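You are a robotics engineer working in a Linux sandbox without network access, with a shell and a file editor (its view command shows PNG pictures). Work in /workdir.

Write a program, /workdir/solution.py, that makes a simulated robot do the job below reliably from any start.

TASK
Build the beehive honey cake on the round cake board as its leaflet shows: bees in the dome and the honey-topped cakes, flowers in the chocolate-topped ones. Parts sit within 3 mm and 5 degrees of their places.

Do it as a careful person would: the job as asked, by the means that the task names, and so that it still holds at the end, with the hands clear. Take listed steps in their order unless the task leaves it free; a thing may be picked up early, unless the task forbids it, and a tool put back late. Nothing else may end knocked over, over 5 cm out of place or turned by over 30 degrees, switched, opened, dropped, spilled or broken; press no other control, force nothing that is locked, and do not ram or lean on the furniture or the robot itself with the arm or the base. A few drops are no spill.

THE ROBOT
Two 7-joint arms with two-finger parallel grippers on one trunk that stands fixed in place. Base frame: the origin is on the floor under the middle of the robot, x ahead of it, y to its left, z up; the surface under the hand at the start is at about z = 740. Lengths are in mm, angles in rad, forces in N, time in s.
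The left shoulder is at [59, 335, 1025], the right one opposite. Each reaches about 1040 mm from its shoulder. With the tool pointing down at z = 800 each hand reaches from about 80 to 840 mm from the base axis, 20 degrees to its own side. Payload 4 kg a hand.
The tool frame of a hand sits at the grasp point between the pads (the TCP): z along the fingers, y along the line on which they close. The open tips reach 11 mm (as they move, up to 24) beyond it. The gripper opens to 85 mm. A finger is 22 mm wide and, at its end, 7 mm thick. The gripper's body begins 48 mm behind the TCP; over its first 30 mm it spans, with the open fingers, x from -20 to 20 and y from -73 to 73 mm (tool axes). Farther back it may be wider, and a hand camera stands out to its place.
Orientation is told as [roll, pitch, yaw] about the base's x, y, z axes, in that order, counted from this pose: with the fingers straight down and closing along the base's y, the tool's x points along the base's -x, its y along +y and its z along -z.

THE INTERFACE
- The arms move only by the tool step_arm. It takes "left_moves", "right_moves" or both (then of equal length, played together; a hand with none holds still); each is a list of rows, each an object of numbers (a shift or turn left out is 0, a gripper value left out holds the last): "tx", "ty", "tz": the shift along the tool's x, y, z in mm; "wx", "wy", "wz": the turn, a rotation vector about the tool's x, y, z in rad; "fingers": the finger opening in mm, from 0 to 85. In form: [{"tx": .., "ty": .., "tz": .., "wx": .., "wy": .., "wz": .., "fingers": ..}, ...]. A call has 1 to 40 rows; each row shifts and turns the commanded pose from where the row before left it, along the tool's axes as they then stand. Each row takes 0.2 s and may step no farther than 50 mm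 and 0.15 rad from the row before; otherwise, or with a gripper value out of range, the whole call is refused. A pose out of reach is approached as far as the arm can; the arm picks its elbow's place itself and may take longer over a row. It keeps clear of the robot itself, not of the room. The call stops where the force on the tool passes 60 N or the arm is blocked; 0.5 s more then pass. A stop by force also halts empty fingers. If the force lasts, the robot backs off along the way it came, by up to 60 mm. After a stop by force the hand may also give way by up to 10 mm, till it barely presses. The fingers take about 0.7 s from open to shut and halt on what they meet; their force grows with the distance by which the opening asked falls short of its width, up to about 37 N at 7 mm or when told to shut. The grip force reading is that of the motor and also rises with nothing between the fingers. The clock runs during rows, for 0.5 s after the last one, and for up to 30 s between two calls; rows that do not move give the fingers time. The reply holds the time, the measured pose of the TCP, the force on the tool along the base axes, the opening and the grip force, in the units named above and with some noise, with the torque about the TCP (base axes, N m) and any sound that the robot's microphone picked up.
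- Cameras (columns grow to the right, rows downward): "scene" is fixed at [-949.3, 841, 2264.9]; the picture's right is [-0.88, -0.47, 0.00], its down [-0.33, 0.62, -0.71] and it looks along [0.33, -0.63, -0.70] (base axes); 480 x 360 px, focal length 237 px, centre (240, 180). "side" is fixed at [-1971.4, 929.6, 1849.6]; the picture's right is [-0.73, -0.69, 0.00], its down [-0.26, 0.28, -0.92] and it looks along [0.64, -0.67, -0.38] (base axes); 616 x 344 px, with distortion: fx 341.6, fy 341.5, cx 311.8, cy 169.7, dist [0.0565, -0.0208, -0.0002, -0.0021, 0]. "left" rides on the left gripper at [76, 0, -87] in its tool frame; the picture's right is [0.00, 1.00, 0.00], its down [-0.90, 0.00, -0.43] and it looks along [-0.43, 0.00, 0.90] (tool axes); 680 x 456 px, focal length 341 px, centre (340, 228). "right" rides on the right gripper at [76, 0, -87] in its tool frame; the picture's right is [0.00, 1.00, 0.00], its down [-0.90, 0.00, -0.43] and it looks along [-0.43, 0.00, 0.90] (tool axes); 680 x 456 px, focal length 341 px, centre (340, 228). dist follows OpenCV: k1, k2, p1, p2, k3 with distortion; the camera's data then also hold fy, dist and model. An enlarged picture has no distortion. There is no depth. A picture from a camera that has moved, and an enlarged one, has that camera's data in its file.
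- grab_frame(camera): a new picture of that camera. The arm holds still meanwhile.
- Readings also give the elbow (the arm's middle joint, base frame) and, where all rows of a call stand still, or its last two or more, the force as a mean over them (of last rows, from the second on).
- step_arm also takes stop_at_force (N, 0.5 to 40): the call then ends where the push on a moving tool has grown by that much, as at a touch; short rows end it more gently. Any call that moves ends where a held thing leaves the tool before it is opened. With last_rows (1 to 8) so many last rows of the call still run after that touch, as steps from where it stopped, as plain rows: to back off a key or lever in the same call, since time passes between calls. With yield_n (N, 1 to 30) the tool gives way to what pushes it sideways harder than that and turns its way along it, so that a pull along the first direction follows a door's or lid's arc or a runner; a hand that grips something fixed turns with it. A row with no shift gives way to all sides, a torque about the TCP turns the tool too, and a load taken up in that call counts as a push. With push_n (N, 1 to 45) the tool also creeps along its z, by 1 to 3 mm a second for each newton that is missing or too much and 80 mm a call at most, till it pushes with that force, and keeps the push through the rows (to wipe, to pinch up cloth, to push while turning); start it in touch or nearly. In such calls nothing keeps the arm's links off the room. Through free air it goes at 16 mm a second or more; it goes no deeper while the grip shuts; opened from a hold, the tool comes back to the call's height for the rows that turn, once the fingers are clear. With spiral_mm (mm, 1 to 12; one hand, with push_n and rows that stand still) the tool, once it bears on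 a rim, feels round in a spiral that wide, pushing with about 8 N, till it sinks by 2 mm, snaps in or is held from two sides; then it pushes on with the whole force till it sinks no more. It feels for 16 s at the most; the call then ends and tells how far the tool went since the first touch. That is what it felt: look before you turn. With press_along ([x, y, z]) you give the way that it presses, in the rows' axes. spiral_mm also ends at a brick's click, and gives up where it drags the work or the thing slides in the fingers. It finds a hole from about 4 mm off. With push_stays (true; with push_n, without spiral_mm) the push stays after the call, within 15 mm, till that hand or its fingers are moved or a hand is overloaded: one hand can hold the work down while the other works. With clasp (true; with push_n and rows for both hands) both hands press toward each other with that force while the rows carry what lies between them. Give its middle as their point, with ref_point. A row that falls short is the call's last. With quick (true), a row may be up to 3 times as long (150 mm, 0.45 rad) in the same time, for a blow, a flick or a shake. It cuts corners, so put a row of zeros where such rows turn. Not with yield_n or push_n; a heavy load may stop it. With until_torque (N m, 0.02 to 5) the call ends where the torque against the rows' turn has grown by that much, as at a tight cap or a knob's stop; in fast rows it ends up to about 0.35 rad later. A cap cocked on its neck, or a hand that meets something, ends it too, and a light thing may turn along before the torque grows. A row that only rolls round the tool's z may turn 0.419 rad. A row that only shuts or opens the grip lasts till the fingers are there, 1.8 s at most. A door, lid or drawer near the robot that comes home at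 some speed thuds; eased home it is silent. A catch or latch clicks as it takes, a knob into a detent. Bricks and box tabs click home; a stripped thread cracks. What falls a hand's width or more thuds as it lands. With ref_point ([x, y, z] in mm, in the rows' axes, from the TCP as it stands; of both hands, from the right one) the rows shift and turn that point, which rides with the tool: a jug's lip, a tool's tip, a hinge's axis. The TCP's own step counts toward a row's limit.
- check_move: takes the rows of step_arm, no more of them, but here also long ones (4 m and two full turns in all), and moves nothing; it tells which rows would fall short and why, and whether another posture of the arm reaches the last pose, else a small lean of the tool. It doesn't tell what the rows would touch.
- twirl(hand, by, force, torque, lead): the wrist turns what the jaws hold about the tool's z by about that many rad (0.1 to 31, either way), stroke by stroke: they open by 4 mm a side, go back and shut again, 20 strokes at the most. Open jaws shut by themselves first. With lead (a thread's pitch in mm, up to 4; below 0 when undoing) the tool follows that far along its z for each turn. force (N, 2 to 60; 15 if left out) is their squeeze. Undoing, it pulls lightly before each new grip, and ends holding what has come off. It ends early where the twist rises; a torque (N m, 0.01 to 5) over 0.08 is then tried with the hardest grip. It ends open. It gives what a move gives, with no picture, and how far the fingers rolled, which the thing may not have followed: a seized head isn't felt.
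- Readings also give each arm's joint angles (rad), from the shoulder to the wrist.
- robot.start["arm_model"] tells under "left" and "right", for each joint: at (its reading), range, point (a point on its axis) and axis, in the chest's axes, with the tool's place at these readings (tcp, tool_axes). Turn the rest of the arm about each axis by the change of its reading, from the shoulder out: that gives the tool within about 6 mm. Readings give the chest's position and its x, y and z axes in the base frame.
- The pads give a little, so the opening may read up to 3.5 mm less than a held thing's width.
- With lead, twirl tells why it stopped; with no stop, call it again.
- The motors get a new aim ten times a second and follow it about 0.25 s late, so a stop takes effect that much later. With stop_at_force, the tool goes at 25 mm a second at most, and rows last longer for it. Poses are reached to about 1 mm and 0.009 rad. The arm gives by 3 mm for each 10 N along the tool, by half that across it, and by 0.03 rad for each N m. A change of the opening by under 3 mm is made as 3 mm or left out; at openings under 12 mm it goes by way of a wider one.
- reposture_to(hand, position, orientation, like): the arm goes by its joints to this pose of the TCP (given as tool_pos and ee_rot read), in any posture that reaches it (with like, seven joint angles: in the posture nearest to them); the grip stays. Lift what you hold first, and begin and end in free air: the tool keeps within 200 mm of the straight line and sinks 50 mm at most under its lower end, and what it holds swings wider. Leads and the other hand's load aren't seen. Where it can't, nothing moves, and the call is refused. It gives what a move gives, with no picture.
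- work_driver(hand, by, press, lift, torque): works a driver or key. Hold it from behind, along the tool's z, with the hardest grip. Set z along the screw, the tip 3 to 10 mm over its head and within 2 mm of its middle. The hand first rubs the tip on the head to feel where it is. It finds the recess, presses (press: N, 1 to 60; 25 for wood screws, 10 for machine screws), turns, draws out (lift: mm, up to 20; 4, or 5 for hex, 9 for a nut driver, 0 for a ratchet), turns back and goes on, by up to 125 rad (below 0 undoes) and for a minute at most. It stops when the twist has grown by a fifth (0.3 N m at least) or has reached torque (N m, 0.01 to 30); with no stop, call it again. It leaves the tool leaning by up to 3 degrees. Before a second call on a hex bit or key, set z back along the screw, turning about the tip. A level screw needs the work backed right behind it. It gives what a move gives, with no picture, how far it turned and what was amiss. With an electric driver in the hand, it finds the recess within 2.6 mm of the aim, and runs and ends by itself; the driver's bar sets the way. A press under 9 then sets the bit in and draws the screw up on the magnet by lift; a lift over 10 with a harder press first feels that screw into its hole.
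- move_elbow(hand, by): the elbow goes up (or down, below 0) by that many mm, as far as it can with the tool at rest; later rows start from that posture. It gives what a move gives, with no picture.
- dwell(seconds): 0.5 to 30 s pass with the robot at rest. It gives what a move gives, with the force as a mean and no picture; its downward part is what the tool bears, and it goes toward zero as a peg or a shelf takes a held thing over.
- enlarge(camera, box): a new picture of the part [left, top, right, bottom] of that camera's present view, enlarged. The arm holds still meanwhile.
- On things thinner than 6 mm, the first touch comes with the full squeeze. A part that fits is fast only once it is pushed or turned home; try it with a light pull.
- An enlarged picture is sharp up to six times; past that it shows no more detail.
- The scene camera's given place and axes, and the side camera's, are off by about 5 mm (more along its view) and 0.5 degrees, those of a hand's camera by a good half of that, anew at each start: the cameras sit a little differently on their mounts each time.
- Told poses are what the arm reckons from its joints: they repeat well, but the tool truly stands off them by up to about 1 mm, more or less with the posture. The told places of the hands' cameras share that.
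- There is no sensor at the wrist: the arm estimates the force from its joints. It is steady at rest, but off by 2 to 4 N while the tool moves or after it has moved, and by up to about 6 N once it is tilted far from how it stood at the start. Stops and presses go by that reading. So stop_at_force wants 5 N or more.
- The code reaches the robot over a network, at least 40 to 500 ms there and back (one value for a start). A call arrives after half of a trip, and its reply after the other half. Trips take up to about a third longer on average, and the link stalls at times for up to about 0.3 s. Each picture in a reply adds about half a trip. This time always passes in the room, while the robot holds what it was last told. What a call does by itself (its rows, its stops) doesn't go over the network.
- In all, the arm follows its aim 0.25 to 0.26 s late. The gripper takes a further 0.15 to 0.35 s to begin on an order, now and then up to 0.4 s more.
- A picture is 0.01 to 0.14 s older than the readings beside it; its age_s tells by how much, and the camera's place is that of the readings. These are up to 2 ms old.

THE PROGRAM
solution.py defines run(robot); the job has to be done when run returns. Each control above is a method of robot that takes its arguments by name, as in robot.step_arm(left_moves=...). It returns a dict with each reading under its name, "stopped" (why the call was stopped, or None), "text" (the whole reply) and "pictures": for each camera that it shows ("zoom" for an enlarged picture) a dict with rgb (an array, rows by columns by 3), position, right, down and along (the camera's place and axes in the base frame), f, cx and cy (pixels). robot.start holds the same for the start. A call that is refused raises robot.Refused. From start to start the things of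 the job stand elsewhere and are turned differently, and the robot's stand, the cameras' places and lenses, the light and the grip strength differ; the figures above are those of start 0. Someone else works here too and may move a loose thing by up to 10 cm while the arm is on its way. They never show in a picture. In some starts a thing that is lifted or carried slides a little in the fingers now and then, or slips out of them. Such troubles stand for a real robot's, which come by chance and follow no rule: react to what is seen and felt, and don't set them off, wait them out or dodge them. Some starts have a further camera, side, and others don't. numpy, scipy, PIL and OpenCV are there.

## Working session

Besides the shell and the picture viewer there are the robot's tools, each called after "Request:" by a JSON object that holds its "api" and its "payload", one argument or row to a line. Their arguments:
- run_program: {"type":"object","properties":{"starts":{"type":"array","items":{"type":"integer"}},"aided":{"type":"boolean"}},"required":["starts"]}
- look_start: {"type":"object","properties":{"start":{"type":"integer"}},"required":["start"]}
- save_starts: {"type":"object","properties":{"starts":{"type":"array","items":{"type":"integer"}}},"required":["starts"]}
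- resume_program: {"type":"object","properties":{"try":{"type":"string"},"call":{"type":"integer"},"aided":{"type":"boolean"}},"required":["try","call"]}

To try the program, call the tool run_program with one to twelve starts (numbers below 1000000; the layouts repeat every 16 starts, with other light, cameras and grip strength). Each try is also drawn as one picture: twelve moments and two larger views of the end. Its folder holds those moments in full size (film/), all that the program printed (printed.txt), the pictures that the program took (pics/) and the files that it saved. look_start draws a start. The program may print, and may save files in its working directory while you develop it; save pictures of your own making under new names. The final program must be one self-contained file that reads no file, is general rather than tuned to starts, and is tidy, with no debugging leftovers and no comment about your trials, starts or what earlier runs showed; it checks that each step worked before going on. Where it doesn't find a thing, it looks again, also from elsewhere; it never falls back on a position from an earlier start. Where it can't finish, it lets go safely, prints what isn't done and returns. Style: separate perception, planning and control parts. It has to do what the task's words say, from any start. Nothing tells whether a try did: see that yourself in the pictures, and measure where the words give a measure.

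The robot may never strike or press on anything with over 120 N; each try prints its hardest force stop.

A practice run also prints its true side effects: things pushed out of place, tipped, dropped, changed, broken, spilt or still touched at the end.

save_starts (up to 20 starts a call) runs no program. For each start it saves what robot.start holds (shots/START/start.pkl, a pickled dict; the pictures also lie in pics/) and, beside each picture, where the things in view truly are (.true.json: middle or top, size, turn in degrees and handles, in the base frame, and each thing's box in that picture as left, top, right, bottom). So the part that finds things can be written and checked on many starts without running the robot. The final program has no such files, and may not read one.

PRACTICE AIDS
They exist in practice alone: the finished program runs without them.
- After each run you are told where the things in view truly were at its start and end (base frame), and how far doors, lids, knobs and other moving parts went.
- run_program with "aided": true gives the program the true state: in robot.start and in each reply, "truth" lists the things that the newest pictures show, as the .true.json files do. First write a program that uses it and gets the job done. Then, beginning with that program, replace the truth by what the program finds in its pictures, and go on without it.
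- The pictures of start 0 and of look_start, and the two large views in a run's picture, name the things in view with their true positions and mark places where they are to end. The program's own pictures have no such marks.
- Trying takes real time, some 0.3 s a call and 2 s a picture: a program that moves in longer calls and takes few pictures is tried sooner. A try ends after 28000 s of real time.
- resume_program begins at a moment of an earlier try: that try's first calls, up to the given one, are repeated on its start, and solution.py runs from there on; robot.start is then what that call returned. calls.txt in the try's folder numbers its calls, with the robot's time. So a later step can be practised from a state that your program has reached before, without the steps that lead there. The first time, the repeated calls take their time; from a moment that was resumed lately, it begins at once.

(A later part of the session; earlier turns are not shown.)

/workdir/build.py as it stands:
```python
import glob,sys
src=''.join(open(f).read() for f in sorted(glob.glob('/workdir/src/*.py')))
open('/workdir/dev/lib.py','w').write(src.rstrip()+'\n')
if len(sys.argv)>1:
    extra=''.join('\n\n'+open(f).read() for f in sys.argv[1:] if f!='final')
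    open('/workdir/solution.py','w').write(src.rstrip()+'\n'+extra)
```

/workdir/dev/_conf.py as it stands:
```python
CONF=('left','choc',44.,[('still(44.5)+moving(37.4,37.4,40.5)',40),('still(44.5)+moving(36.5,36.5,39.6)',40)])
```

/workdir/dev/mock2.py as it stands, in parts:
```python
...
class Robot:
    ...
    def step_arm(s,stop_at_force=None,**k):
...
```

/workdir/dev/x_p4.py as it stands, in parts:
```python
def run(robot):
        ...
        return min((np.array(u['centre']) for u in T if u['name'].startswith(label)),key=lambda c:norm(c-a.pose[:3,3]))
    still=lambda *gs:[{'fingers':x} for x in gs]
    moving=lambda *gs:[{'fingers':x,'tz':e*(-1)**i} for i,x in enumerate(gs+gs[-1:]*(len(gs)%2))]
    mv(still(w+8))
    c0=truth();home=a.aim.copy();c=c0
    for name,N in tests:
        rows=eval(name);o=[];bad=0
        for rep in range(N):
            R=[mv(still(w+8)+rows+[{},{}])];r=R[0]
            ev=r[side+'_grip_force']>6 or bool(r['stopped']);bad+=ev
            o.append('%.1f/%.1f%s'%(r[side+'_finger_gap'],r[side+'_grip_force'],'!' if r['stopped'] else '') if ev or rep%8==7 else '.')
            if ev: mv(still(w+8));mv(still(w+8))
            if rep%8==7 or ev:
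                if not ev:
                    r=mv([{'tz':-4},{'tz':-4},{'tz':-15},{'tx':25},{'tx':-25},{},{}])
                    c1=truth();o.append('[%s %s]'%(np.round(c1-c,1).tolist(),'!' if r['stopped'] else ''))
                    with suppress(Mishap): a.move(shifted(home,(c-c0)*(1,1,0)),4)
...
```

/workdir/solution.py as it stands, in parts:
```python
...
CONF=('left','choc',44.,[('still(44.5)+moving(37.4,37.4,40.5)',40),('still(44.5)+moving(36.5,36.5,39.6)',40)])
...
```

Request:
{"api": "resume_program", "payload": {
  "try": "043_start404",
  "call": 320,
  "aided": true
}}

```text
start 404: the program ran to its end; ended at 960 s after 142 calls; force stops 0; side effects: hc comb4 broken; picture: runs/052_start404/film.png
truly, at the start (base frame, mm): round cake board middle [605.0, 100.0, 753.0], turned -90.0 degrees; doorway cake layer middle [532.0, 479.0, 748.0], turned 60.0 degrees; widest plain cake layer middle [688.0, 300.0, 748.0], turned -93.0 degrees; wide cake layer middle [711.0, 455.0, 748.0], turned -84.0 degrees; medium cake layer middle [549.0, 309.0, 748.0], turned -109.0 degrees; narrow cake layer middle [768.0, -155.0, 748.0], turned -90.0 degrees; solid cake layer middle [871.0, -233.0, 748.0], turned -63.0 degrees; glazed cake dome middle [597.0, -383.0, 751.0], turned 80.0 degrees; honey-topped comb cake middle [663.0, -231.0, 756.0], turned -170.0 degrees; chocolate-topped comb cake middle [584.0, -88.0, 756.0], turned 159.0 degrees; honey-topped comb cake middle [758.0, -387.0, 756.0], turned -54.0 degrees; chocolate-topped comb cake middle [555.0, -202.0, 756.0], turned 112.0 degrees; honey-topped comb cake middle [671.0, -344.0, 756.0], turned -140.0 degrees; chocolate-topped comb cake middle [577.0, -278.0, 756.0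], turned -178.0 degrees; sugar bee middle [384.0, -216.0, 747.0], turned 81.0 degrees; sugar flower middle [386.0, 8.0, 756.0], turned -102.0 degrees
truly, at the end (base frame, mm): round cake board middle [576.0, 94.0, 753.0], turned -91.0 degrees; doorway cake layer middle [575.0, 94.0, 768.0], turned -91.0 degrees; widest plain cake layer middle [575.0, 94.0, 784.0], turned -123.0 degrees; wide cake layer middle [575.0, 94.0, 800.0], turned -130.0 degrees; medium cake layer middle [575.0, 95.0, 816.0], turned -140.0 degrees; narrow cake layer middle [576.0, 94.0, 832.0], turned -60.0 degrees; solid cake layer middle [576.0, 94.0, 848.0], turned 11.0 degrees; glazed cake dome middle [576.0, 95.0, 867.0], turned 51.0 degrees; honey-topped comb cake middle [656.0, 139.0, 776.0], turned 89.0 degrees; chocolate-topped comb cake middle [653.0, 48.0, 776.0], turned -151.0 degrees; honey-topped comb cake middle [497.0, 141.0, 776.0], turned -31.0 degrees; chocolate-topped comb cake middle [568.0, -210.0, 756.0], turned 112.0 degrees; honey-topped comb cake middle [574.0, 4.0, 776.0], turned 149.0 degrees; chocolate-topped comb cake middle [577.0, -278.0, 756.0], turned -178.0 degrees; sugar bee middle [384.0, -216.0, 747.0], turned 81.0 degrees; sugar flower middle [386.0, 8.0, 756.0], turned -102.0 degrees
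still(44.5)+moving(37.4,37.4,40.5) events 0 of 40 . . . . . . . 40.8/0.1 [[2.0, -1.0, 0.0] ] . . . . . . . 40.8/0.0 [[2.0, -1.0, 0.0] ] . . . . . . . 40.5/0.2 [[2.0, -1.0, 0.0] ] . . . . . . . 40.8/0.1 [[1.0, -1.0, 0.0] ] . . . . . . . 40.8/0.1 [[1.0, 0.0, 0.0] ]
still(44.5)+moving(36.5,36.5,39.6) events 0 of 40 . . . . . . . 39.6/0.1 [[1.0, -1.0, 0.0] ] . . . . . . . 39.6/0.1 [[0.0, -1.0, 0.0] ] . . . . . . . 40.0/0.0 [[2.0, -1.0, 0.0] ] . . . . . . . 40.0/0.1 [[1.0, 0.0, 0.0] ] . . . . . . . 40.0/0.1 [[1.0, -1.0, 0.0] ]
```

```bash
cd /workdir && sed -i "s/R=\[mv(still(w+8)+rows+\[{},{}\])\]/mv(still(w+8));R=[mv(rows+[{},{},{}])]/" dev/x_p4.py; echo "CONF=('left','choc',44.,[('moving(41.5,41.5)',24),('moving(40.6,40.6)',40),('moving(39.6,39.6)',40)])" > dev/_conf.py; python3 build.py dev/_conf.py dev/x_p4.py
```

```text
(no output)
```

Request:
{"api": "resume_program", "payload": {
  "try": "043_start404",
  "call": 320,
  "aided": true
}}

```text
start 404: the program ran to its end; ended at 983 s after 241 calls; force stops 0; side effects: hc comb4 broken; picture: runs/053_start404/film.png
truly, at the start (base frame, mm): round cake board middle [605.0, 100.0, 753.0], turned -90.0 degrees; doorway cake layer middle [532.0, 479.0, 748.0], turned 60.0 degrees; widest plain cake layer middle [688.0, 300.0, 748.0], turned -93.0 degrees; wide cake layer middle [711.0, 455.0, 748.0], turned -84.0 degrees; medium cake layer middle [549.0, 309.0, 748.0], turned -109.0 degrees; narrow cake layer middle [768.0, -155.0, 748.0], turned -90.0 degrees; solid cake layer middle [871.0, -233.0, 748.0], turned -63.0 degrees; glazed cake dome middle [597.0, -383.0, 751.0], turned 80.0 degrees; honey-topped comb cake middle [663.0, -231.0, 756.0], turned -170.0 degrees;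 chocolate-topped comb cake middle [584.0, -88.0, 756.0], turned 159.0 degrees; honey-topped comb cake middle [758.0, -387.0, 756.0], turned -54.0 degrees; chocolate-topped comb cake middle [555.0, -202.0, 756.0], turned 112.0 degrees; honey-topped comb cake middle [671.0, -344.0, 756.0], turned -140.0 degrees; chocolate-topped comb cake middle [577.0, -278.0, 756.0], turned -178.0 degrees; sugar bee middle [384.0, -216.0, 747.0], turned 81.0 degrees; sugar flower middle [386.0, 8.0, 756.0], turned -102.0 degrees
truly, at the end (base frame, mm): round cake board middle [576.0, 94.0, 753.0], turned -91.0 degrees; doorway cake layer middle [575.0, 94.0, 768.0], turned -91.0 degrees; widest plain cake layer middle [575.0, 94.0, 784.0], turned -123.0 degrees; wide cake layer middle [575.0, 94.0, 800.0], turned -130.0 degrees; medium cake layer middle [575.0, 95.0, 816.0], turned -140.0 degrees; narrow cake layer middle [576.0, 94.0, 832.0], turned -60.0 degrees; solid cake layer middle [576.0, 94.0, 848.0], turned 11.0 degrees; glazed cake dome middle [576.0, 95.0, 867.0], turned 51.0 degrees; honey-topped comb cake middle [656.0, 139.0, 776.0], turned 89.0 degrees; chocolate-topped comb cake middle [653.0, 48.0, 776.0], turned -151.0 degrees; honey-topped comb cake middle [497.0, 141.0, 776.0], turned -31.0 degrees; chocolate-topped comb cake middle [524.0, -173.0, 756.0], turned 112.0 degrees; honey-topped comb cake middle [574.0, 4.0, 776.0], turned 149.0 degrees; chocolate-topped comb cake middle [577.0, -278.0, 756.0], turned -178.0 degrees; sugar bee middle [384.0, -216.0, 747.0], turned 81.0 degrees; sugar flower middle [386.0, 8.0, 756.0], turned -102.0 degrees
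moving(41.5,41.5) events 1 of 24 . . . 42.0/0.0! . . . 41.7/1.5 [[-5.0, 4.0, 21.0] ] . . . . . . . 42.3/1.8 [[-5.0, 4.0, 21.0] ] . . . . . . . 41.7/0.7 [[-4.0, 4.0, 22.0] ]
moving(40.6,40.6) events 2 of 40 . . 41.1/0.0! 40.8/0.0! . . . 41.7/1.3 [[-5.0, 4.0, 21.0] ] . . . . . . . 40.8/1.4 [[-5.0, 4.0, 22.0] ] . . . . . . . 41.1/0.8 [[-5.0, 4.0, 22.0] ] . . . . . . . 41.1/1.6 [[-4.0, 4.0, 21.0] ] . . . . . . . 41.7/1.3 [[-4.0, 3.0, 22.0] ]
moving(39.6,39.6) LOST . . . 40.0/0.2! . . 40.0/0.0! 40.8/1.5 [[-4.0, 4.0, 21.0] ] . . . . . . . 40.0/1.3 [[-4.0, 3.0, 22.0] ]
```

```bash
cd /workdir && ls runs/050_start404; grep -n -i "left the\|stop" runs/050_start404/calls.txt | head; sed -n 355,365p runs/050_start404/calls.txt | cut -c1-300
```

```text
calls.txt
film
film.png
printed.txt
solution.py
355 666.3 s step_arm
356 667.3 s step_arm
357 668.5 s step_arm
358 670.8 s step_arm
359 671.7 s step_arm
360 673.0 s step_arm
361 675.2 s step_arm
362 676.1 s step_arm
363 677.4 s step_arm
364 679.1 s step_arm
365 680.0 s step_arm
```

```bash
cd /workdir && cat > dev/x_p5.py <<'EOF'
def run(robot):
    side='left';w=44;g=39.6;e=.02
    t=[robot.start['time']]
    def mv(rows):
        r=robot.step_arm(**{side+'_moves':rows});dt=r['time']-t[0];t[0]=r['time']
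        r['s']='%.1fs %.1f/%.1f%s F%s'%(dt,r[side+'_finger_gap'],r[side+'_grip_force'],'!' if r['stopped'] else '',[round(x) for x in r[side+'_wrist_force']])
        return r
    shown=0
    for rep in range(60):
        R=[mv([{'fingers':w+8}]),mv([{'fingers':g,'tz':e*(-1)**rep}]),mv([{}]),mv([{}])]
        ev=any(r['stopped'] for r in R) or max(r[side+'_grip_force'] for r in R[2:])>6
        if ev or rep<3: print(rep,' | '.join(r['s'] for r in R))
        else: print(rep,' | '.join(r['s'].split()[1] for r in R))
        for r in R:
            if r['stopped'] and shown<1: shown+=1;print(r['text'][:700])
EOF
cp dev/x_p5.py solution.py
```

```text
(no output)
```

Request:
{"api": "resume_program", "payload": {
  "try": "043_start404",
  "call": 320
}}

```text
start 404: the program ran to its end; ended at 895 s after 240 calls; force stops 0; side effects: hc comb4 broken; hc comb4 is still touched; picture: runs/054_start404/film.png
truly, at the start (base frame, mm): round cake board middle [605.0, 100.0, 753.0], turned -90.0 degrees; doorway cake layer middle [532.0, 479.0, 748.0], turned 60.0 degrees; widest plain cake layer middle [688.0, 300.0, 748.0], turned -93.0 degrees; wide cake layer middle [711.0, 455.0, 748.0], turned -84.0 degrees; medium cake layer middle [549.0, 309.0, 748.0], turned -109.0 degrees; narrow cake layer middle [768.0, -155.0, 748.0], turned -90.0 degrees; solid cake layer middle [871.0, -233.0, 748.0], turned -63.0 degrees; glazed cake dome middle [597.0, -383.0, 751.0], turned 80.0 degrees; honey-topped comb cake middle [663.0, -231.0, 756.0], turned -170.0 degrees; chocolate-topped comb cake middle [584.0, -88.0, 756.0], turned 159.0 degrees; honey-topped comb cake middle [758.0, -387.0, 756.0], turned -54.0 degrees; chocolate-topped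 comb cake middle [555.0, -202.0, 756.0], turned 112.0 degrees; honey-topped comb cake middle [671.0, -344.0, 756.0], turned -140.0 degrees; chocolate-topped comb cake middle [577.0, -278.0, 756.0], turned -178.0 degrees; sugar bee middle [384.0, -216.0, 747.0], turned 81.0 degrees; sugar flower middle [386.0, 8.0, 756.0], turned -102.0 degrees
truly, at the end (base frame, mm): round cake board middle [576.0, 94.0, 753.0], turned -91.0 degrees; doorway cake layer middle [575.0, 94.0, 768.0], turned -91.0 degrees; widest plain cake layer middle [575.0, 94.0, 784.0], turned -123.0 degrees; wide cake layer middle [575.0, 94.0, 800.0], turned -130.0 degrees; medium cake layer middle [575.0, 95.0, 816.0], turned -140.0 degrees; narrow cake layer middle [576.0, 94.0, 832.0], turned -60.0 degrees; solid cake layer middle [576.0, 94.0, 848.0], turned 11.0 degrees; glazed cake dome middle [576.0, 95.0, 867.0], turned 51.0 degrees; honey-topped comb cake middle [656.0, 139.0, 776.0], turned 89.0 degrees; chocolate-topped comb cake middle [653.0, 48.0, 776.0], turned -151.0 degrees; honey-topped comb cake middle [497.0, 141.0, 776.0], turned -31.0 degrees; chocolate-topped comb cake middle [565.0, -209.0, 756.0], turned 112.0 degrees; honey-topped comb cake middle [574.0, 4.0, 776.0], turned 149.0 degrees; chocolate-topped comb cake middle [577.0, -278.0, 756.0], turned -178.0 degrees; sugar bee middle [384.0, -216.0, 747.0], turned 81.0 degrees; sugar flower middle [386.0, 8.0, 756.0], turned -102.0 degrees
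.0 | 39.6/3.1 | 39.6/3.2 | 39.6/3.5
24 52.4/0.1 | 40.0/2.5 | 40.5/2.3 | 40.5/3.1
25 52.0/0.1 | 38.8/5.7 | 38.4/4.6 | 38.4/4.2
26 52.4/0.0 | 40.0/3.4 | 40.5/2.9 | 40.5/2.9
27 52.0/0.1 | 39.3/3.0 | 39.3/4.1 | 39.3/3.6
28 52.0/0.0 | 38.8/5.6 | 38.8/4.9 | 38.8/4.5
29 52.4/0.2 | 40.5/2.6 | 40.5/2.6 | 40.5/3.0
30 52.0/0.1 | 39.3/3.5 | 39.3/3.4 | 39.3/3.5
31 52.0/0.1 | 38.4/4.1 | 38.4/4.6 | 38.4/4.6
32 52.4/0.0 | 40.0/2.6 | 40.0/2.9 | 40.0/2.1
33 52.0/0.1 | 38.8/3.4 | 39.3/3.9 | 39.3/4.5
34 52.0/0.1 | 38.4/4.7 | 38.8/4.5 | 38.8/4.3
35 52.4/0.0 | 40.5/2.4 | 40.5/2.3 | 40.5/2.9
36 52.0/0.0 | 38.8/4.6 | 38.8/4.2 | 38.8/4.5
37 52.4/0.1 | 40.5/3.0 | 40.5/2.4 | 40.5/2.5
38 52.4/0.1 | 40.0/3.1 | 40.0/2.7 | 40.0/2.9
39 52.0/0.0 | 39.3/3.9 | 39.3/4.1 | 39.3/3.8
40 52.0/0.1 | 39.3/4.5 | 38.8/4.0 | 38.8/4.0
41 51.7/0.1 | 39.3/3.4 | 39.3/3.3 | 39.3/3.4
42 52.0/0.1 | 39.6/2.9 | 39.6/3.0 | 39.6/3.5
43 52.4/0.2 | 40.0/2.6 | 40.0/2.6 | 40.0/2.9
44 52.0/0.1 | 38.8/5.2 | 38.8/3.9 | 38.8/3.8
45 52.4/0.0 | 40.5/2.9 | 40.5/2.9 | 40.5/1.8
46 52.0/0.1 | 38.8/3.8 | 38.8/3.6 | 38.8/3.5
47 51.7/0.0 | 39.6/3.2 | 39.6/2.8 | 39.6/3.4
48 52.4/0.0 | 40.0/2.8 | 40.0/2.3 | 40.0/2.7
49 52.0/0.1 | 39.3/5.6 | 38.8/3.9 | 38.8/3.8
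50 52.9/0.2 | 39.3/4.6 | 39.3/3.9 | 39.3/3.4
51 52.0/0.0 | 38.8/5.0 | 38.8/4.5 | 38.8/4.4
52 52.4/0.0 | 40.5/3.0 | 40.5/2.8 | 40.5/2.9
53 52.0/0.1 | 38.4/4.5 | 38.8/4.1 | 38.8/4.4
54 52.4/0.2 | 40.5/3.1 | 40.5/2.6 | 40.5/2.2
55 52.0/0.0 | 38.8/3.7 | 38.8/3.6 | 38.8/4.1
56 1.4s 52.9/0.0 F[-1, 1, -1] | 2.0s 40.0/1.1! F[-2, 0, -1] | 1.0s 40.0/1.4 F[-2, 0, -1] | 0.9s 40.0/1.4 F[-2, 0, -1]
time: 879.2
left_tool_pos: [555.8, -201.3, 772.5]
left_ee_rot: [-0.002, 0.257, 2.48]
left_wrist_force: [-2.4, 0.4, -0.8]
left_mean force: [-1.35, 1.08, -0.35]
left_torque: [-0.25, -0.26, -0.25]
left_finger_gap: 40.0
left_grip_force: 1.1
left_joint angles: [0.688, 1.124, -0.389, 0.967, 0.518, 0.878, -0.452]
left_elbow: [356.2, 94.1, 1209.1]
right_tool_pos: [342.9, -542.7, 1049.4]
right_ee_rot: [0.005, 0.002, 2.496]
right_wrist_force: [0.2, -1.6, 0.1]
right_mean force: [0.24, -1.64, 0.08]
right_torque: [0.21, -0.06, -0.18]
right_finger_gap: 51.7
right_grip_force: 0.0
right_joint angles: [-0.635, 0.12, 0.009, 1.719, 0.005, 1.3, -0.002]
right_elbow: [97.1, -363.9, 1442.9]
left joints allow a tur
57 52.0/0.0 | 38.4/2.1 | 38.4/2.2 | 38.4/1.6
58 52.4/0.1 | 40.0/1.8 | 40.0/1.9 | 40.0/1.6
59 1.3s 52.0/0.1 F[-2, 0, 0] | 1.5s 33.7/15.2 F[-3, 1, 3] | 0.7s 40.5/0.1! F[-2, 1, 0] | 0.9s 40.8/1.2 F[-2, 1, 0]
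```

```bash
cd /workdir && head -26 runs/054_start404/printed.txt | cut -c1-200
```

```text
0 0.9s 52.9/0.0 F[-3, 1, 1] | 1.3s 38.8/4.8 F[-4, 1, 2] | 0.9s 38.8/4.7 F[-3, 1, 2] | 0.9s 38.8/4.6 F[-3, 1, 2]
1 1.5s 52.4/0.0 F[-4, 1, 1] | 1.3s 40.5/2.6 F[-3, 1, 2] | 0.9s 40.5/3.0 F[-3, 1, 2] | 0.9s 40.5/2.1 F[-3, 0, 3]
2 1.3s 52.0/0.1 F[-1, 0, 1] | 1.5s 38.8/3.8 F[-1, 0, 2] | 0.9s 38.8/4.4 F[-1, 0, 3] | 0.9s 38.8/4.2 F[-1, 0, 3]
3 52.9/0.0 | 40.5/2.6 | 40.5/2.0 | 40.5/2.5
4 52.4/0.0 | 40.0/3.3 | 40.0/2.8 | 40.0/2.6
5 52.0/0.0 | 38.8/4.5 | 38.8/4.0 | 38.8/3.9
6 52.9/0.1 | 38.1/4.8 | 38.4/4.8 | 38.4/5.1
7 52.0/0.0 | 38.8/4.4 | 38.8/4.0 | 38.8/4.6
8 52.4/0.0 | 40.5/2.4 | 40.5/2.4 | 40.5/3.0
9 52.4/0.0 | 39.3/4.2 | 39.3/4.1 | 39.3/3.3
10 52.0/0.0 | 38.4/4.2 | 38.4/4.6 | 38.4/4.9
11 52.4/0.0 | 40.5/2.3 | 40.5/2.3 | 40.0/2.8
12 52.0/0.1 | 38.4/4.7 | 38.4/4.3 | 38.4/4.3
13 52.4/0.0 | 40.0/2.8 | 40.0/2.3 | 40.0/2.3
14 52.0/0.1 | 39.3/2.4 | 39.6/3.4 | 39.6/3.0
15 52.4/0.0 | 40.0/3.1 | 40.0/2.7 | 40.0/2.3
16 52.0/0.1 | 39.6/4.4 | 39.6/3.1 | 39.6/3.0
17 52.4/0.0 | 40.0/2.6 | 40.0/2.7 | 40.5/2.6
18 52.0/0.2 | 38.8/4.2 | 38.8/4.6 | 38.8/4.4
19 52.9/0.1 | 39.3/4.2 | 39.3/4.2 | 39.3/4.1
20 52.0/0.1 | 38.8/3.4 | 39.3/3.4 | 39.3/3.9
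21 51.7/0.1 | 39.3/4.8 | 39.3/4.0 | 39.3/3.2
22 52.0/0.0 | 38.8/3.2 | 38.8/4.2 | 38.8/4.1
23 51.7/0.0 | 39.6/3.1 | 39.6/3.2 | 39.6/3.5
24 52.4/0.1 | 40.0/2.5 | 40.5/2.3 | 40.5/3.1
25 52.0/0.1 | 38.8/5.7 | 38.4/4.6 | 38.4/4.2
```

```bash
cd /workdir; cat dev/log.py | head -60; ls runs | tail -50 | tr '\n' ' '
```

```text
# development instrumentation: records pictures and prints what the job believes
import sys,traceback
NAME={'round cake board':BOARD,'doorway cake layer':DOORWAY,'widest plain cake layer':LAYERS[1],'wide cake layer':LAYERS[2],'medium cake layer':LAYERS[3],'narrow cake layer':LAYERS[4],'solid cake layer':LAYERS[5],'glazed cake dome':DOME,'honey-topped comb cake':HONEY,'chocolate-topped comb cake':CHOCOLATE,'sugar bee':BEE,'sugar flower':FLOWER}
G={};EV=[];LOG=open('log.txt','w')
def say(*a): print('%4.0f c%d'%(G['r'].last['time'],G['r'].calls),*a,file=LOG,flush=True)
def mid(kind,pose):
    h=kind.shape.cloud;return apply(pose,(h.min(0)+h.max(0))/2)
def vs(kind,pose):
    T=G['r'].truth;T=T['things'] if isinstance(T,dict) else T
    c=[u for u in T or [] if NAME.get(u['name']) is kind]
    if not c: return ''
    u=min(c,key=lambda u:norm(u['centre']-mid(kind,pose)));return 'ERR %s true yaw %s tilt %s foot %s'%((mid(kind,pose)-u['centre']).round(1),u['yaw'],u['tilt'],u['foot_top_z'][0])
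def desc(T): return 'lean %.0f az %.0f cam%s'%(np.degrees(np.arccos(-T[2,2].round(6))),np.degrees(np.arctan2(T[1,2],T[0,2])) if T[2,2]>-.999 else np.degrees(np.arctan2(T[1,0],T[0,0])),'^' if T[2,0]>.05 else 'v' if T[2,0]<-.05 else '-')
def dump(things): return [(KINDS.index(t.kind),t.pose,things.index(t.base) if t.base in things else None,t.studied,t.lost) for t in things]
def after(owner,name,fn):
    old=owner[name] if isinstance(owner,dict) else getattr(owner,name)
    def new(*a,**k):
        t0=time.process_time();r=old(*a,**k);G['dt']=time.process_time()-t0;fn(r,*a,**k);return r
    if isinstance(owner,dict): owner[name]=new
    else: setattr(owner,name,new)
def _track(r,view,thing,things,earlier=()):
    EV.append(dict(ev='track',pic=view.i,things=dump(things),i=things.index(thing) if thing in things else None,earlier=[v.i for v in earlier],fit=r and tuple(r)))
    say('  p%d'%view.i,thing.kind.name[:9],'NONE' if r is None else fs(r)+' d %s '%(r.pose[:3,3]-thing.position).round(1),vs(thing.kind,thing.pose if r is None else r.pose))
def _held(r,view,kind,held,*a,**k):
    EV.append(dict(ev='held',pic=view.i,kind=KINDS.index(kind),held=held,fit=r and r.pose));q=r and 'q %.2f'%r.quality;r=r and r.pose
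    say('  p%d'%view.i,'held',q,'NONE' if r is None else 'd %s turn %s'%((r[:3,3]-held[:3,3]).round(1),np.degrees(spin_vector(r@inv(held))).round(1)),vs(kind,view.tool@(held if r is None else r)))
def _plan(st,world,arms,part,goals,grip=None,*a):
    say('PLAN',part.kind.name,part.position.round(),'%.0fs'%G['dt'],st and '%s cost %.1f w%.1f %s > %s %s'%(st.arm.side,st.cost,st.grasp.width,'HELD' if grip else desc(part.pose@st.grasp.tool),'goal' if st.site in goals else 'hold' if st.site.base else 'table',desc(st.pose@st.grasp.tool)))
    if not grip: checkpoint()
def checkpoint():
    j=G['job'];T=j.world.things
    pickle.dump(dict(things=dump(T),cells=np.array(j.world.clutter.data),parts=[T.index(p.part) if p.part in T else None for p in j.places],cams={a.side:(a.camera.mount,a.camera.cast) for a in j.hands.arms},active=j.hands.active.side),open('ck%d.pkl'%G['r'].calls,'wb'))
def _look(v,arm,*a,**k): v.i=G['r'].n-1
after(globals(),'track',_track);after(globals(),'track_held',_held);after(globals(),'plan_step',_plan);after(Arm,'look',_look)
after(globals(),'detect',lambda r,views,kinds,*a:say('detect p%d %.0fs'%(views[-1].i,G['dt']),[(t.kind.name[:9],t.position.round().tolist()) for t in r] if len(kinds)<5 else ('missing',[k.name for k in KINDS for _ in range(k.count-sum(t.kind is k for t in [*r,*a[0]]))])))
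after(globals(),'fit_pads',lambda f,*a:say('cal %.2f'%f.quality))
after(Arm,'set_gap',lambda r,a,*g:say('  gap asked %.1f is %.1f force %.1f'%(g[-1],a.gap,a.read('grip_force'))))
after(Arm,'lower_to',lambda r,a,z,*k:say('  lowered off',np.r_[a.offset(G['goal'])[:2],a.pose[2,3]-z].round(1),'F',a.read('wrist_force'),'gap %.1f grip %.1f'%(a.gap,a.read('grip_force'))))
after(Arm,'align',lambda r,a,g,p:G.update(goal=g))
after(Job,'find_doorway',lambda r,j,t:say('door yaw %.1f'%np.degrees(yaw_of(t.pose)),vs(t.kind,t.pose)))
def mis(j,p):
    if p.part not in j.world.things or not j.board: return '-'
    r=misplacement(p,j.board);return '%.1f/%.1f'%(r[0],np.degrees(r[1]))
after(Job,'is_filled',lambda r,j,p,*l:l and p.part and p.part.base and l[0] is AIMED_AT and say('CHECK',p.kind.name,mis(j,p),r))
after(Job,'inspect',lambda r,j:say('INSPECT',*[mis(j,p)+'' if j.is_filled(p) else '!'+mis(j,p) for p in j.places]))
after(Job,'fill',lambda r,j,p:say('FILL',j.places.index(p),p.kind.name,r))
after(globals(),'examine',lambda f,V,t,*a:say('STUDY p%d %.0fs'%(V[0].i,G['dt']),t.kind.name[:9],t.position.round(),'NONE' if not f else fs(f),vs(t.kind,f.pose if f else t.pose)))
after(Hands,'lay_down',lambda r,h:say('LAID DOWN'))
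after(Mishap,'__init__',lambda r,s,*a:say('MISHAP',*a))
def _job(r,j,robot):
    G['job']=j;S=globals().get('STATE')
    if S:
        S=pickle.loads(S);T=j.world.things=[Thing(KINDS[k],p,None,*s[:2]) for k,p,b,*s in S['things']];j.world.set_clutter(S['cells'][np.unique(S['cells'][:,:2],axis=0,return_index=True)[1]])
        for t,(k,p,b,*s) in zip(T,S['things']): t.base=None if b is None else T[b]
        for p,i in zip(j.places,S['parts']): p.part=None if i is None else T[i]
        for a in j.hands.arms:
            a.camera.mount,a.camera.cast=S['cams'][a.side]
            if a.side==S['active']: j.hands.active=a
        j.wake=lambda:None
after(Job,'__init__',_job)
032_start99 033_start209 033_start211 033_start212 033_start213 033_start214 033_start216 034_start209 034_start213 034_start43 034_start47 035_start209 035_start213 035_start47 035_start99 036_start43 036_start47 037_start224 037_start226 037_start231 037_start233 037_start234 037_start235 038_start233 039_start233 040_start233 041_start233 042_start300 042_start301 042_start302 042_start303 042_start307 042_start312 043_start400 043_start401 043_start402 043_start404 043_start405 043_start406 044_start406 045_start406 046_start406 047_start406 048_start404 049_start404 050_start404 051_start404 052_start404 053_start404 054_start404 
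```

```bash
cd /workdir; for d in runs/033_* runs/037_*; do echo "== $d"; awk '/PLAN/{p=$4" "$5} /MISHAP.*left/{m=1} /gap asked/{ if ($9>0.5 && $5>28 || m) printf "%s%s %s/%s/%s; ", (m?"!!":""), substr(p,1,4),$5,$7,$9; m=0}' $d/log.txt; echo; done
```

```text
== runs/033_start209
!!narr 68.3/74.8/2.4; soli 52.3/52.5/3.0; dome 36.0/35.2/3.9; hone 39.6/36.0/12.6; !!hone 52.0/52.5/0.1; !!hone 39.6/40.5/2.1; hone 39.6/36.8/14.9; !!hone 52.0/52.0/0.1; hone 39.6/38.8/16.7; !!hone 52.0/52.8/0.1; hone 39.6/36.8/15.5; !!hone 52.0/52.0/0.0; hone 39.6/39.2/5.2; !!hone 39.6/39.5/2.6; choc 39.6/40.5/2.1; !!choc 39.6/35.2/11.7; choc 39.6/40.0/3.3; !!choc 39.6/40.5/1.1; choc 38.0/38.8/2.5; 
== runs/033_start211
narr 68.3/63.2/11.2; !!narr 82.0/82.8/0.0; soli 52.3/52.4/3.0; dome 36.0/35.6/3.4; !!hone 39.6/40.4/2.7; hone 39.6/40.0/4.2; hone 39.6/40.8/2.8; hone 39.6/40.8/2.8; choc 39.6/36.0/16.4; !!choc 52.0/51.6/0.1; !!choc 39.6/43.6/2.3; !!choc 52.0/52.4/0.1; choc 39.6/40.0/4.1; 
== runs/033_start212
!!narr 68.3/69.2/1.1; narr 66.8/65.6/3.9; !!narr 82.0/82.5/0.2; narr 68.3/66.8/3.4; soli 52.3/51.2/4.5; dome 36.0/35.2/4.3; hone 39.6/38.8/5.1; hone 39.6/38.8/5.7; hone 39.6/38.4/5.4; choc 39.6/40.5/3.1; choc 39.6/38.8/5.1; choc 39.6/38.8/6.2; 
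== runs/033_start213
narr 68.3/69.2/2.4; narr 68.3/65.2/14.9; !!narr 82.0/82.0/0.1; soli 52.3/51.6/4.4; dome 36.0/33.6/16.9; !!dome 48.0/48.8/0.0; !!hone 39.6/40.4/1.3; hone 39.6/37.2/17.9; !!hone 52.0/51.6/0.1; !!hone 39.6/40.8/1.7; hone 39.6/37.2/17.7; !!hone 52.0/51.6/0.0; !!hone 39.6/40.0/1.8; choc 39.6/36.4/16.0; !!choc 52.0/52.4/0.1; !!choc 39.6/45.6/1.7; !!choc 39.6/41.2/2.4; !!choc 52.0/52.0/0.0; !!choc 39.6/39.2/11.3; !!choc 52.0/52.0/0.2; !!suga 21.5/21.6/0.0; 
== runs/033_start214
narr 68.3/68.5/2.5; soli 52.3/52.8/2.6; dome 36.0/36.5/1.9; hone 39.6/40.0/2.5; hone 39.6/40.0/3.6; hone 39.6/40.0/3.4; hone 39.6/40.0/3.4; choc 39.6/40.0/2.5; choc 39.6/40.0/3.6; choc 39.6/40.0/3.1; 
== runs/033_start216
!!narr 68.3/68.2/1.6; soli 52.3/51.9/3.3; dome 36.0/36.7/2.0; hone 39.6/40.2/3.5; hone 39.6/40.2/3.6; hone 39.6/40.2/3.8; choc 39.6/40.2/3.1; choc 39.6/39.8/3.7; choc 39.6/39.8/3.3; choc 39.6/40.6/2.8; 
== runs/037_start224
narr 68.3/68.0/2.2; soli 52.3/52.1/3.0; !!dome 36.0/36.5/1.4; hone 39.6/39.5/3.3; hone 39.6/39.5/2.8; hone 39.6/39.5/3.2; hone 39.6/39.5/3.5; choc 39.6/39.5/3.5; choc 39.6/39.5/3.6; choc 39.6/39.5/2.5; 
== runs/037_start226
narr 68.3/68.9/3.3; soli 52.3/53.3/2.6; dome 36.0/36.9/1.7; hone 39.6/40.0/3.5; !!hone 52.0/52.0/0.1; hone 39.6/40.8/2.6; hone 39.6/40.0/3.2; hone 39.6/40.0/2.7; choc 39.6/40.0/2.5; choc 39.6/40.0/2.5; choc 39.6/40.0/3.1; !!choc 52.0/51.5/0.0; 
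== runs/037_start231
narr 68.3/68.4/2.7; soli 52.3/53.2/3.4; dome 36.0/36.4/2.6; hone 39.6/40.4/2.3; hone 39.6/40.0/1.9; hone 39.6/40.0/2.1; choc 39.6/40.0/2.2; choc 39.6/40.4/1.9; choc 39.6/40.4/2.4; 
== runs/037_start233
narr 68.3/69.2/2.3; soli 52.3/52.8/2.3; dome 36.0/36.8/3.1; hone 39.6/40.8/2.3; hone 39.6/40.4/3.4; hone 39.6/40.4/2.5; choc 39.6/40.4/2.7; choc 39.6/40.8/2.5; choc 39.6/40.8/2.4; choc 39.6/40.8/2.3; dome 36.0/36.8/2.2; soli 52.3/53.2/1.7; narr 68.3/68.8/2.4; narr 68.3/69.2/1.8; soli 52.3/53.2/2.1; dome 36.0/37.2/1.9; choc 39.6/40.8/2.7; 
== runs/037_start234
narr 68.3/65.7/14.4; !!narr 82.0/82.8/0.0; narr 68.3/65.7/14.4; !!narr 82.0/82.2/0.1; soli 52.3/51.5/5.2; dome 36.0/32.9/14.4; !!dome 48.0/47.7/0.0; !!hone 39.6/38.1/17.8; !!hone 52.0/52.4/0.0; hone 39.6/36.9/14.5; !!hone 52.0/52.1/0.1; hone 39.6/38.8/17.1; !!hone 52.0/51.5/0.0; hone 39.6/39.1/3.5; !!hone 39.6/49.6/0.0; hone 38.0/39.1/3.6; !!choc 39.6/39.7/1.7; choc 39.6/37.2/15.2; !!choc 52.0/52.1/0.0; !!choc 39.6/41.5/5.3; choc 39.6/36.9/15.3; !!choc 52.0/52.1/0.1; !!choc 39.6/49.6/0.0; choc 38.0/36.0/17.3; !!choc 52.0/52.1/0.1; choc 39.6/38.8/19.4; !!choc 52.0/51.5/0.2; choc 39.6/36.3/14.6; !!choc 52.0/52.1/0.1; 
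== runs/037_start235
narr 68.3/68.8/3.3; soli 52.3/52.4/4.3; dome 36.0/36.0/2.1; !!dome 48.0/48.0/0.0; hone 39.6/40.0/3.8; hone 39.6/40.0/3.7; hone 39.6/40.0/3.5; hone 39.6/40.0/3.6; choc 39.6/40.0/3.6; choc 39.6/40.0/3.6; choc 39.6/40.0/3.3; choc 39.6/40.0/3.0; 
```

```bash
cd /workdir && for s in 037_start234 033_start213 033_start209; do echo $s; grep -B1 "gap asked \(68.3\|39.6\|36.0\)" runs/$s/log.txt | grep -v "^--" | cut -c1-100| head -8; done
cat > dev/x_p5.py <<'EOF'
def run(robot):
    w,tests=CONF
    side=min(('left','right'),key=lambda s:robot.start[s+'_tool_pos'][2]);e=.02
    still=lambda *gs:[{'fingers':x} for x in gs]
    moving=lambda *gs:[{'fingers':x,'tz':e*(-1)**i} for i,x in enumerate(gs+gs[-1:]*(len(gs)%2))]
    def mv(rows):
        r=robot.step_arm(**{side+'_moves':rows})
        return '%.1f/%.1f%s'%(r[side+'_finger_gap'],r[side+'_grip_force'],'!' if r['stopped'] else '')
    for name,N in tests:
        o=[]
        for rep in range(N):
            a=mv(still(w+8))
            if '!' in a: o.append('!');mv(still(w+8))
            o.append(mv(eval(name)))
        print(name,' '.join(o),flush=True)
EOF
(echo "CONF=(44,[('moving(39.6)',16),('still(39.6)',16),('still(46,39.6)',16),('still(45.7,42.65,39.6)',5)])"; cat dev/x_p5.py) > solution.py
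```

```text
037_start234
 289 c161   lowered off [-0.2 -0.1  0.4] F [-0.2 -1.   2.1] gap 82.8 grip 0.1
 290 c162   gap asked 68.3 is 65.7 force 14.4
 320 c178   lowered off [-0.2  0.6  0.1] F [-1.4  0.   2. ] gap 82.8 grip 0.0
 322 c179   gap asked 68.3 is 65.7 force 14.4
 374 c210   lowered off [ 0.4 -0.2 -0.3] F [0.5 0.1 1.4] gap 48.0 grip 0.0
 376 c211   gap asked 36.0 is 32.9 force 14.4
 416 c232 MISHAP stopped in row 3 (left hand): the held thing left the tool
 417 c233   gap asked 39.6 is 38.1 force 17.8
033_start213
 332 c167   lowered off [ 0.2 -0.2 -0.1] F [-0.2  2.9  0.5] gap 82.0 grip 0.0
 334 c168   gap asked 68.3 is 69.2 force 2.4
 393 c193   lowered off [-0.6  0.7  0.2] F [-0.8  0.9  0.3] gap 82.8 grip 0.1
 394 c194   gap asked 68.3 is 65.2 force 14.9
 457 c227   lowered off [-0.4  0.5 -0.5] F [0.6 1.4 1.3] gap 47.6 grip 0.1
 459 c228   gap asked 36.0 is 33.6 force 16.9
 498 c247 MISHAP stopped in row 3 (left hand): the held thing left the tool
 499 c248   gap asked 39.6 is 40.4 force 1.3
033_start209
 283 c166 MISHAP stopped in row 1 (left hand): the held thing left the tool
 283 c166   gap asked 68.3 is 74.8 force 2.4
 341 c200   lowered off [ 0.7 -0.4 -0. ] F [-1.1  1.6  1.2] gap 47.5 grip 0.1
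 343 c201   gap asked 36.0 is 35.2 force 3.9
 368 c217   lowered off [ 0.6  0.3 -0.1] F [-0.4  2.1  0.9] gap 52.0 grip 0.1
 370 c218   gap asked 39.6 is 36.0 force 12.6
 398 c234 MISHAP stopped in row 3 (right hand): the held thing left the tool
 399 c235   gap asked 39.6 is 40.5 force 2.1
```

Request:
{"api": "resume_program", "payload": {
  "try": "037_start234",
  "call": 231
}}

```text
start 234: the program ran to its end; ended at 578 s after 106 calls; force stops 0; side effects: hc comb3 is still touched; picture: runs/055_start234/film.png
truly, at the start (base frame, mm): round cake board middle [588.0, 104.0, 753.0], turned -90.0 degrees; doorway cake layer middle [426.0, 375.0, 748.0], turned -119.0 degrees; widest plain cake layer middle [695.0, 305.0, 748.0], turned -90.0 degrees; wide cake layer middle [828.0, 437.0, 748.0], turned -73.0 degrees; medium cake layer middle [566.0, 349.0, 748.0], turned 1.0 degrees; narrow cake layer middle [698.0, -207.0, 748.0], turned -157.0 degrees; solid cake layer middle [791.0, -373.0, 748.0], turned -177.0 degrees; glazed cake dome middle [589.0, -203.0, 751.0], turned 125.0 degrees; honey-topped comb cake middle [641.0, -416.0, 756.0], turned 20.0 degrees; chocolate-topped comb cake middle [321.0, -124.0, 756.0], turned 71.0 degrees; honey-topped comb cake middle [409.0, -287.0, 756.0], turned 114.0 degrees; chocolate-topped comb cake middle [536.0, -441.0, 756.0], turned -154.0 degrees; honey-topped comb cake middle [393.0, 4.0, 756.0], turned -84.0 degrees; chocolate-topped comb cake middle [810.0, -232.0, 756.0], turned 66.0 degrees; sugar bee middle [690.0, -114.0, 747.0], turned -116.0 degrees; sugar flower middle [541.0, -129.0, 756.0], turned 93.0 degrees
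truly, at the end (base frame, mm): round cake board middle [588.0, 104.0, 753.0], turned -90.0 degrees; doorway cake layer middle [588.0, 104.0, 768.0], turned -89.0 degrees; widest plain cake layer middle [587.0, 104.0, 784.0], turned -119.0 degrees; wide cake layer middle [588.0, 104.0, 800.0], turned -58.0 degrees; medium cake layer middle [587.0, 104.0, 816.0], turned -29.0 degrees; narrow cake layer middle [587.0, 104.0, 832.0], turned 169.0 degrees; solid cake layer middle [587.0, 104.0, 848.0], turned -126.0 degrees; glazed cake dome middle [588.0, 105.0, 867.0], turned -128.0 degrees; honey-topped comb cake middle [641.0, -416.0, 756.0], turned 20.0 degrees; chocolate-topped comb cake middle [321.0, -124.0, 756.0], turned 71.0 degrees; honey-topped comb cake middle [409.0, -301.0, 756.0], turned 114.0 degrees; chocolate-topped comb cake middle [536.0, -441.0, 756.0], turned -154.0 degrees; honey-topped comb cake middle [393.0, 4.0, 756.0], turned -84.0 degrees; chocolate-topped comb cake middle [810.0, -232.0, 756.0], turned 66.0 degrees; sugar flower middle [541.0, -129.0, 756.0], turned 93.0 degrees; sugar bee middle [412.0, -351.0, 747.0], turned -114.0 degrees
moving(39.6) 36.9/15.0! 41.2/2.8! 40.3/2.0 41.2/2.0! 49.6/0.1! 49.6/0.0! 40.3/2.7 39.7/2.6 40.3/1.5 39.7/3.2 40.3/2.2 40.0/2.7 46.5/1.6! 41.2/4.0! 40.3/2.0 40.3/2.3
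still(39.6) 40.3/2.7 40.3/2.9 40.3/2.2 46.5/1.9! 49.6/0.1! 40.3/3.4 39.7/3.0 40.9/2.5 41.5/2.6! 39.7/3.8 40.3/3.4 40.9/2.3! 35.6/13.3 40.3/3.0 39.7/2.4 39.7/3.2
still(46,39.6) 40.3/3.9 40.3/1.9 38.4/18.3 40.0/3.6 40.0/2.8 39.7/6.1 40.3/4.1 49.6/0.1! 49.6/0.0! 49.6/0.1! 39.7/7.1 40.9/3.0 40.3/2.3 40.3/2.2 40.9/2.6 40.3/1.9
still(45.7,42.65,39.6) 49.6/0.1! 35.6/11.7 47.1/1.5! 41.2/2.2! 35.6/11.2
```

```bash
cd /workdir && (echo "CONF=(44,[('still(42.2)',14),('still(41.6)',20),('still(41)',20),('still(40.3)',20)])"; cat dev/x_p5.py) > solution.py
```

```text
(no output)
```

Request:
{"api": "resume_program", "payload": {
  "try": "037_start234",
  "call": 231
}}

```text
start 234: the program ran to its end; ended at 624 s after 148 calls; force stops 0; side effects: hc comb3 is still touched; picture: runs/056_start234/film.png
truly, at the start (base frame, mm): round cake board middle [588.0, 104.0, 753.0], turned -90.0 degrees; doorway cake layer middle [426.0, 375.0, 748.0], turned -119.0 degrees; widest plain cake layer middle [695.0, 305.0, 748.0], turned -90.0 degrees; wide cake layer middle [828.0, 437.0, 748.0], turned -73.0 degrees; medium cake layer middle [566.0, 349.0, 748.0], turned 1.0 degrees; narrow cake layer middle [698.0, -207.0, 748.0], turned -157.0 degrees; solid cake layer middle [791.0, -373.0, 748.0], turned -177.0 degrees; glazed cake dome middle [589.0, -203.0, 751.0], turned 125.0 degrees; honey-topped comb cake middle [641.0, -416.0, 756.0], turned 20.0 degrees; chocolate-topped comb cake middle [321.0, -124.0, 756.0], turned 71.0 degrees; honey-topped comb cake middle [409.0, -287.0, 756.0], turned 114.0 degrees; chocolate-topped comb cake middle [536.0, -441.0, 756.0], turned -154.0 degrees; honey-topped comb cake middle [393.0, 4.0,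 756.0], turned -84.0 degrees; chocolate-topped comb cake middle [810.0, -232.0, 756.0], turned 66.0 degrees; sugar bee middle [690.0, -114.0, 747.0], turned -116.0 degrees; sugar flower middle [541.0, -129.0, 756.0], turned 93.0 degrees
truly, at the end (base frame, mm): round cake board middle [588.0, 104.0, 753.0], turned -90.0 degrees; doorway cake layer middle [588.0, 104.0, 768.0], turned -89.0 degrees; widest plain cake layer middle [587.0, 104.0, 784.0], turned -119.0 degrees; wide cake layer middle [588.0, 104.0, 800.0], turned -58.0 degrees; medium cake layer middle [587.0, 104.0, 816.0], turned -29.0 degrees; narrow cake layer middle [587.0, 104.0, 832.0], turned 169.0 degrees; solid cake layer middle [587.0, 104.0, 848.0], turned -126.0 degrees; glazed cake dome middle [588.0, 105.0, 867.0], turned -128.0 degrees; honey-topped comb cake middle [641.0, -416.0, 756.0], turned 20.0 degrees; chocolate-topped comb cake middle [321.0, -124.0, 756.0], turned 71.0 degrees; honey-topped comb cake middle [410.0, -298.0, 756.0], turned 114.0 degrees; chocolate-topped comb cake middle [536.0, -441.0, 756.0], turned -154.0 degrees; honey-topped comb cake middle [393.0, 4.0, 756.0], turned -84.0 degrees; chocolate-topped comb cake middle [810.0, -232.0, 756.0], turned 66.0 degrees; sugar bee middle [412.0, -351.0, 747.0], turned -114.0 degrees; sugar flower middle [593.0, -309.0, 756.0], turned -54.0 degrees
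still(42.2) 42.8/0.5! 43.1/2.2 42.8/2.0 42.8/0.1! 43.7/2.3 41.5/9.2 41.9/7.6 42.8/0.0! 43.1/2.4 43.7/2.0 42.8/0.1! 43.1/2.3 42.8/0.0! 42.8/1.6
still(41.6) 41.5/1.5 41.5/1.7 41.5/2.8 42.5/1.5 41.9/2.3 41.9/3.3 41.9/1.7 41.9/2.4 41.5/1.7 41.5/1.8 41.5/1.7 41.9/0.8 42.5/2.0 41.5/1.3 42.5/2.1 41.9/2.0 41.9/1.8 41.9/2.1 41.2/2.4 41.9/1.7
still(41) 50.8/0.1! 40.9/7.1 42.8/1.7! 40.9/2.1 41.5/1.6 41.5/1.8 41.5/2.0 42.5/2.1! 41.5/1.1 41.5/2.1 40.9/2.3 41.5/1.8 41.5/1.6 41.5/1.8 41.5/1.9 41.5/1.3 42.5/2.1! 41.5/2.2 41.5/2.3 40.9/11.3
still(40.3) 42.8/0.4! 42.5/2.7! 40.0/7.1 40.9/2.1 41.5/1.4! 44.0/1.2! 41.9/1.4! 41.9/4.1! 41.2/2.1 41.2/2.3 41.2/2.7 41.2/2.5 41.2/2.6 40.3/6.5 40.9/1.4 43.7/1.8! 41.5/1.5! 36.3/12.4 41.2/2.5 41.2/2.4
```

```bash
cd /workdir && cat > solution.py <<'EOF'
def run(robot):
    side=min(('left','right'),key=lambda s:robot.start[s+'_tool_pos'][2])
    robot.step_arm(**{side+'_moves':[{'tz':-20},{'tz':-20}]})
    gs=[39.4+.2*i for i in range(16)]
    print('ask ',' '.join('%4.1f'%g for g in gs))
    for rep in range(4):
        R=[robot.step_arm(left_moves=[{'fingers':52},{},{},{'fingers':g}],right_moves=[{'fingers':52},{},{},{'fingers':g}]) for g in gs]
        for s in ('left','right'): print(s[:4],' '.join('%4.1f'%(r[s+'_finger_gap']-g) for r,g in zip(R,gs)))
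EOF
```

```text
(no output)
```

Request:
{"api": "resume_program", "payload": {
  "try": "037_start234",
  "call": 231
}}

```text
start 234: the program ran to its end; ended at 568 s after 65 calls; force stops 0; side effects: none; picture: runs/057_start234/film.png
truly, at the start (base frame, mm): round cake board middle [588.0, 104.0, 753.0], turned -90.0 degrees; doorway cake layer middle [426.0, 375.0, 748.0], turned -119.0 degrees; widest plain cake layer middle [695.0, 305.0, 748.0], turned -90.0 degrees; wide cake layer middle [828.0, 437.0, 748.0], turned -73.0 degrees; medium cake layer middle [566.0, 349.0, 748.0], turned 1.0 degrees; narrow cake layer middle [698.0, -207.0, 748.0], turned -157.0 degrees; solid cake layer middle [791.0, -373.0, 748.0], turned -177.0 degrees; glazed cake dome middle [589.0, -203.0, 751.0], turned 125.0 degrees; honey-topped comb cake middle [641.0, -416.0, 756.0], turned 20.0 degrees; chocolate-topped comb cake middle [321.0, -124.0, 756.0], turned 71.0 degrees; honey-topped comb cake middle [409.0, -287.0, 756.0], turned 114.0 degrees; chocolate-topped comb cake middle [536.0, -441.0, 756.0], turned -154.0 degrees; honey-topped comb cake middle [393.0, 4.0, 756.0], turned -84.0 degrees; chocolate-topped comb cake middle [810.0, -232.0, 756.0], turned 66.0 degrees; sugar bee middle [690.0, -114.0, 747.0], turned -116.0 degrees; sugar flower middle [541.0, -129.0, 756.0], turned 93.0 degrees
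truly, at the end (base frame, mm): round cake board middle [588.0, 104.0, 753.0], turned -90.0 degrees; doorway cake layer middle [588.0, 104.0, 768.0], turned -89.0 degrees; widest plain cake layer middle [587.0, 104.0, 784.0], turned -119.0 degrees; wide cake layer middle [588.0, 104.0, 800.0], turned -58.0 degrees; medium cake layer middle [587.0, 104.0, 816.0], turned -29.0 degrees; narrow cake layer middle [587.0, 104.0, 832.0], turned 169.0 degrees; solid cake layer middle [587.0, 104.0, 848.0], turned -126.0 degrees; glazed cake dome middle [588.0, 105.0, 867.0], turned -128.0 degrees; honey-topped comb cake middle [641.0, -416.0, 756.0], turned 20.0 degrees; chocolate-topped comb cake middle [321.0, -124.0, 756.0], turned 71.0 degrees; honey-topped comb cake middle [409.0, -287.0, 756.0], turned 114.0 degrees; chocolate-topped comb cake middle [536.0, -441.0, 756.0], turned -154.0 degrees; honey-topped comb cake middle [393.0, 4.0, 756.0], turned -84.0 degrees; chocolate-topped comb cake middle [810.0, -232.0, 756.0], turned 66.0 degrees; sugar bee middle [412.0, -351.0, 747.0], turned -114.0 degrees; sugar flower middle [593.0, -309.0, 756.0], turned -54.0 degrees
ask  39.4 39.6 39.8 40.0 40.2 40.4 40.6 40.8 41.0 41.2 41.4 41.6 41.8 42.0 42.2 42.4
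left  0.3  0.1 -0.1 -0.3  0.7  0.5  0.3  0.1 -0.1  0.3  0.1 -0.1 -0.3 -0.5  0.6  0.4
righ  0.3  0.1 -0.1 -0.3  0.7  0.5  0.3  0.1 -0.1  0.3  0.1 -0.1 -0.3 -0.5  0.6  0.4
left  0.3  0.1 -0.1 -0.3  0.7  0.5  0.3  0.1 -0.1  0.3  0.1 -0.1 -0.3 -0.5  0.6  0.4
righ  0.3  0.1 -0.1 -0.3  0.7  0.5  0.3  0.1 -0.1  0.3  0.1 -0.1 -0.3 -0.5  0.6  0.4
left  0.3  0.1 -0.1 -0.3  0.7  0.5  0.3  0.1 -0.1  0.3  0.1 -0.1 -0.3 -0.5  0.6  0.4
righ  0.3  0.1 -0.1 -0.3  0.7  0.5  0.3  0.1 -0.1  0.3  0.1 -0.1 -0.3 -0.5  0.6  0.4
left  0.3  0.1 -0.1 -0.3  0.7  0.5  0.3  0.1 -0.1  0.3  0.1 -0.1 -0.3 -0.5  0.6  0.4
righ  0.3  0.1 -0.1 -0.3  0.7  0.5  0.3  0.1 -0.1  0.3  0.1 -0.1 -0.3 -0.5  0.6  0.4
```

```bash
cd /workdir && (echo "CONF=(44,[('still(42.0)+[{}]*3',20),('still(40.0)+[{}]*3',20),('still(41.0)+[{}]*3',20),('still(39.0)+[{}]*3',10)])"; cat dev/x_p5.py) > solution.py
```

```text
(no output)
```

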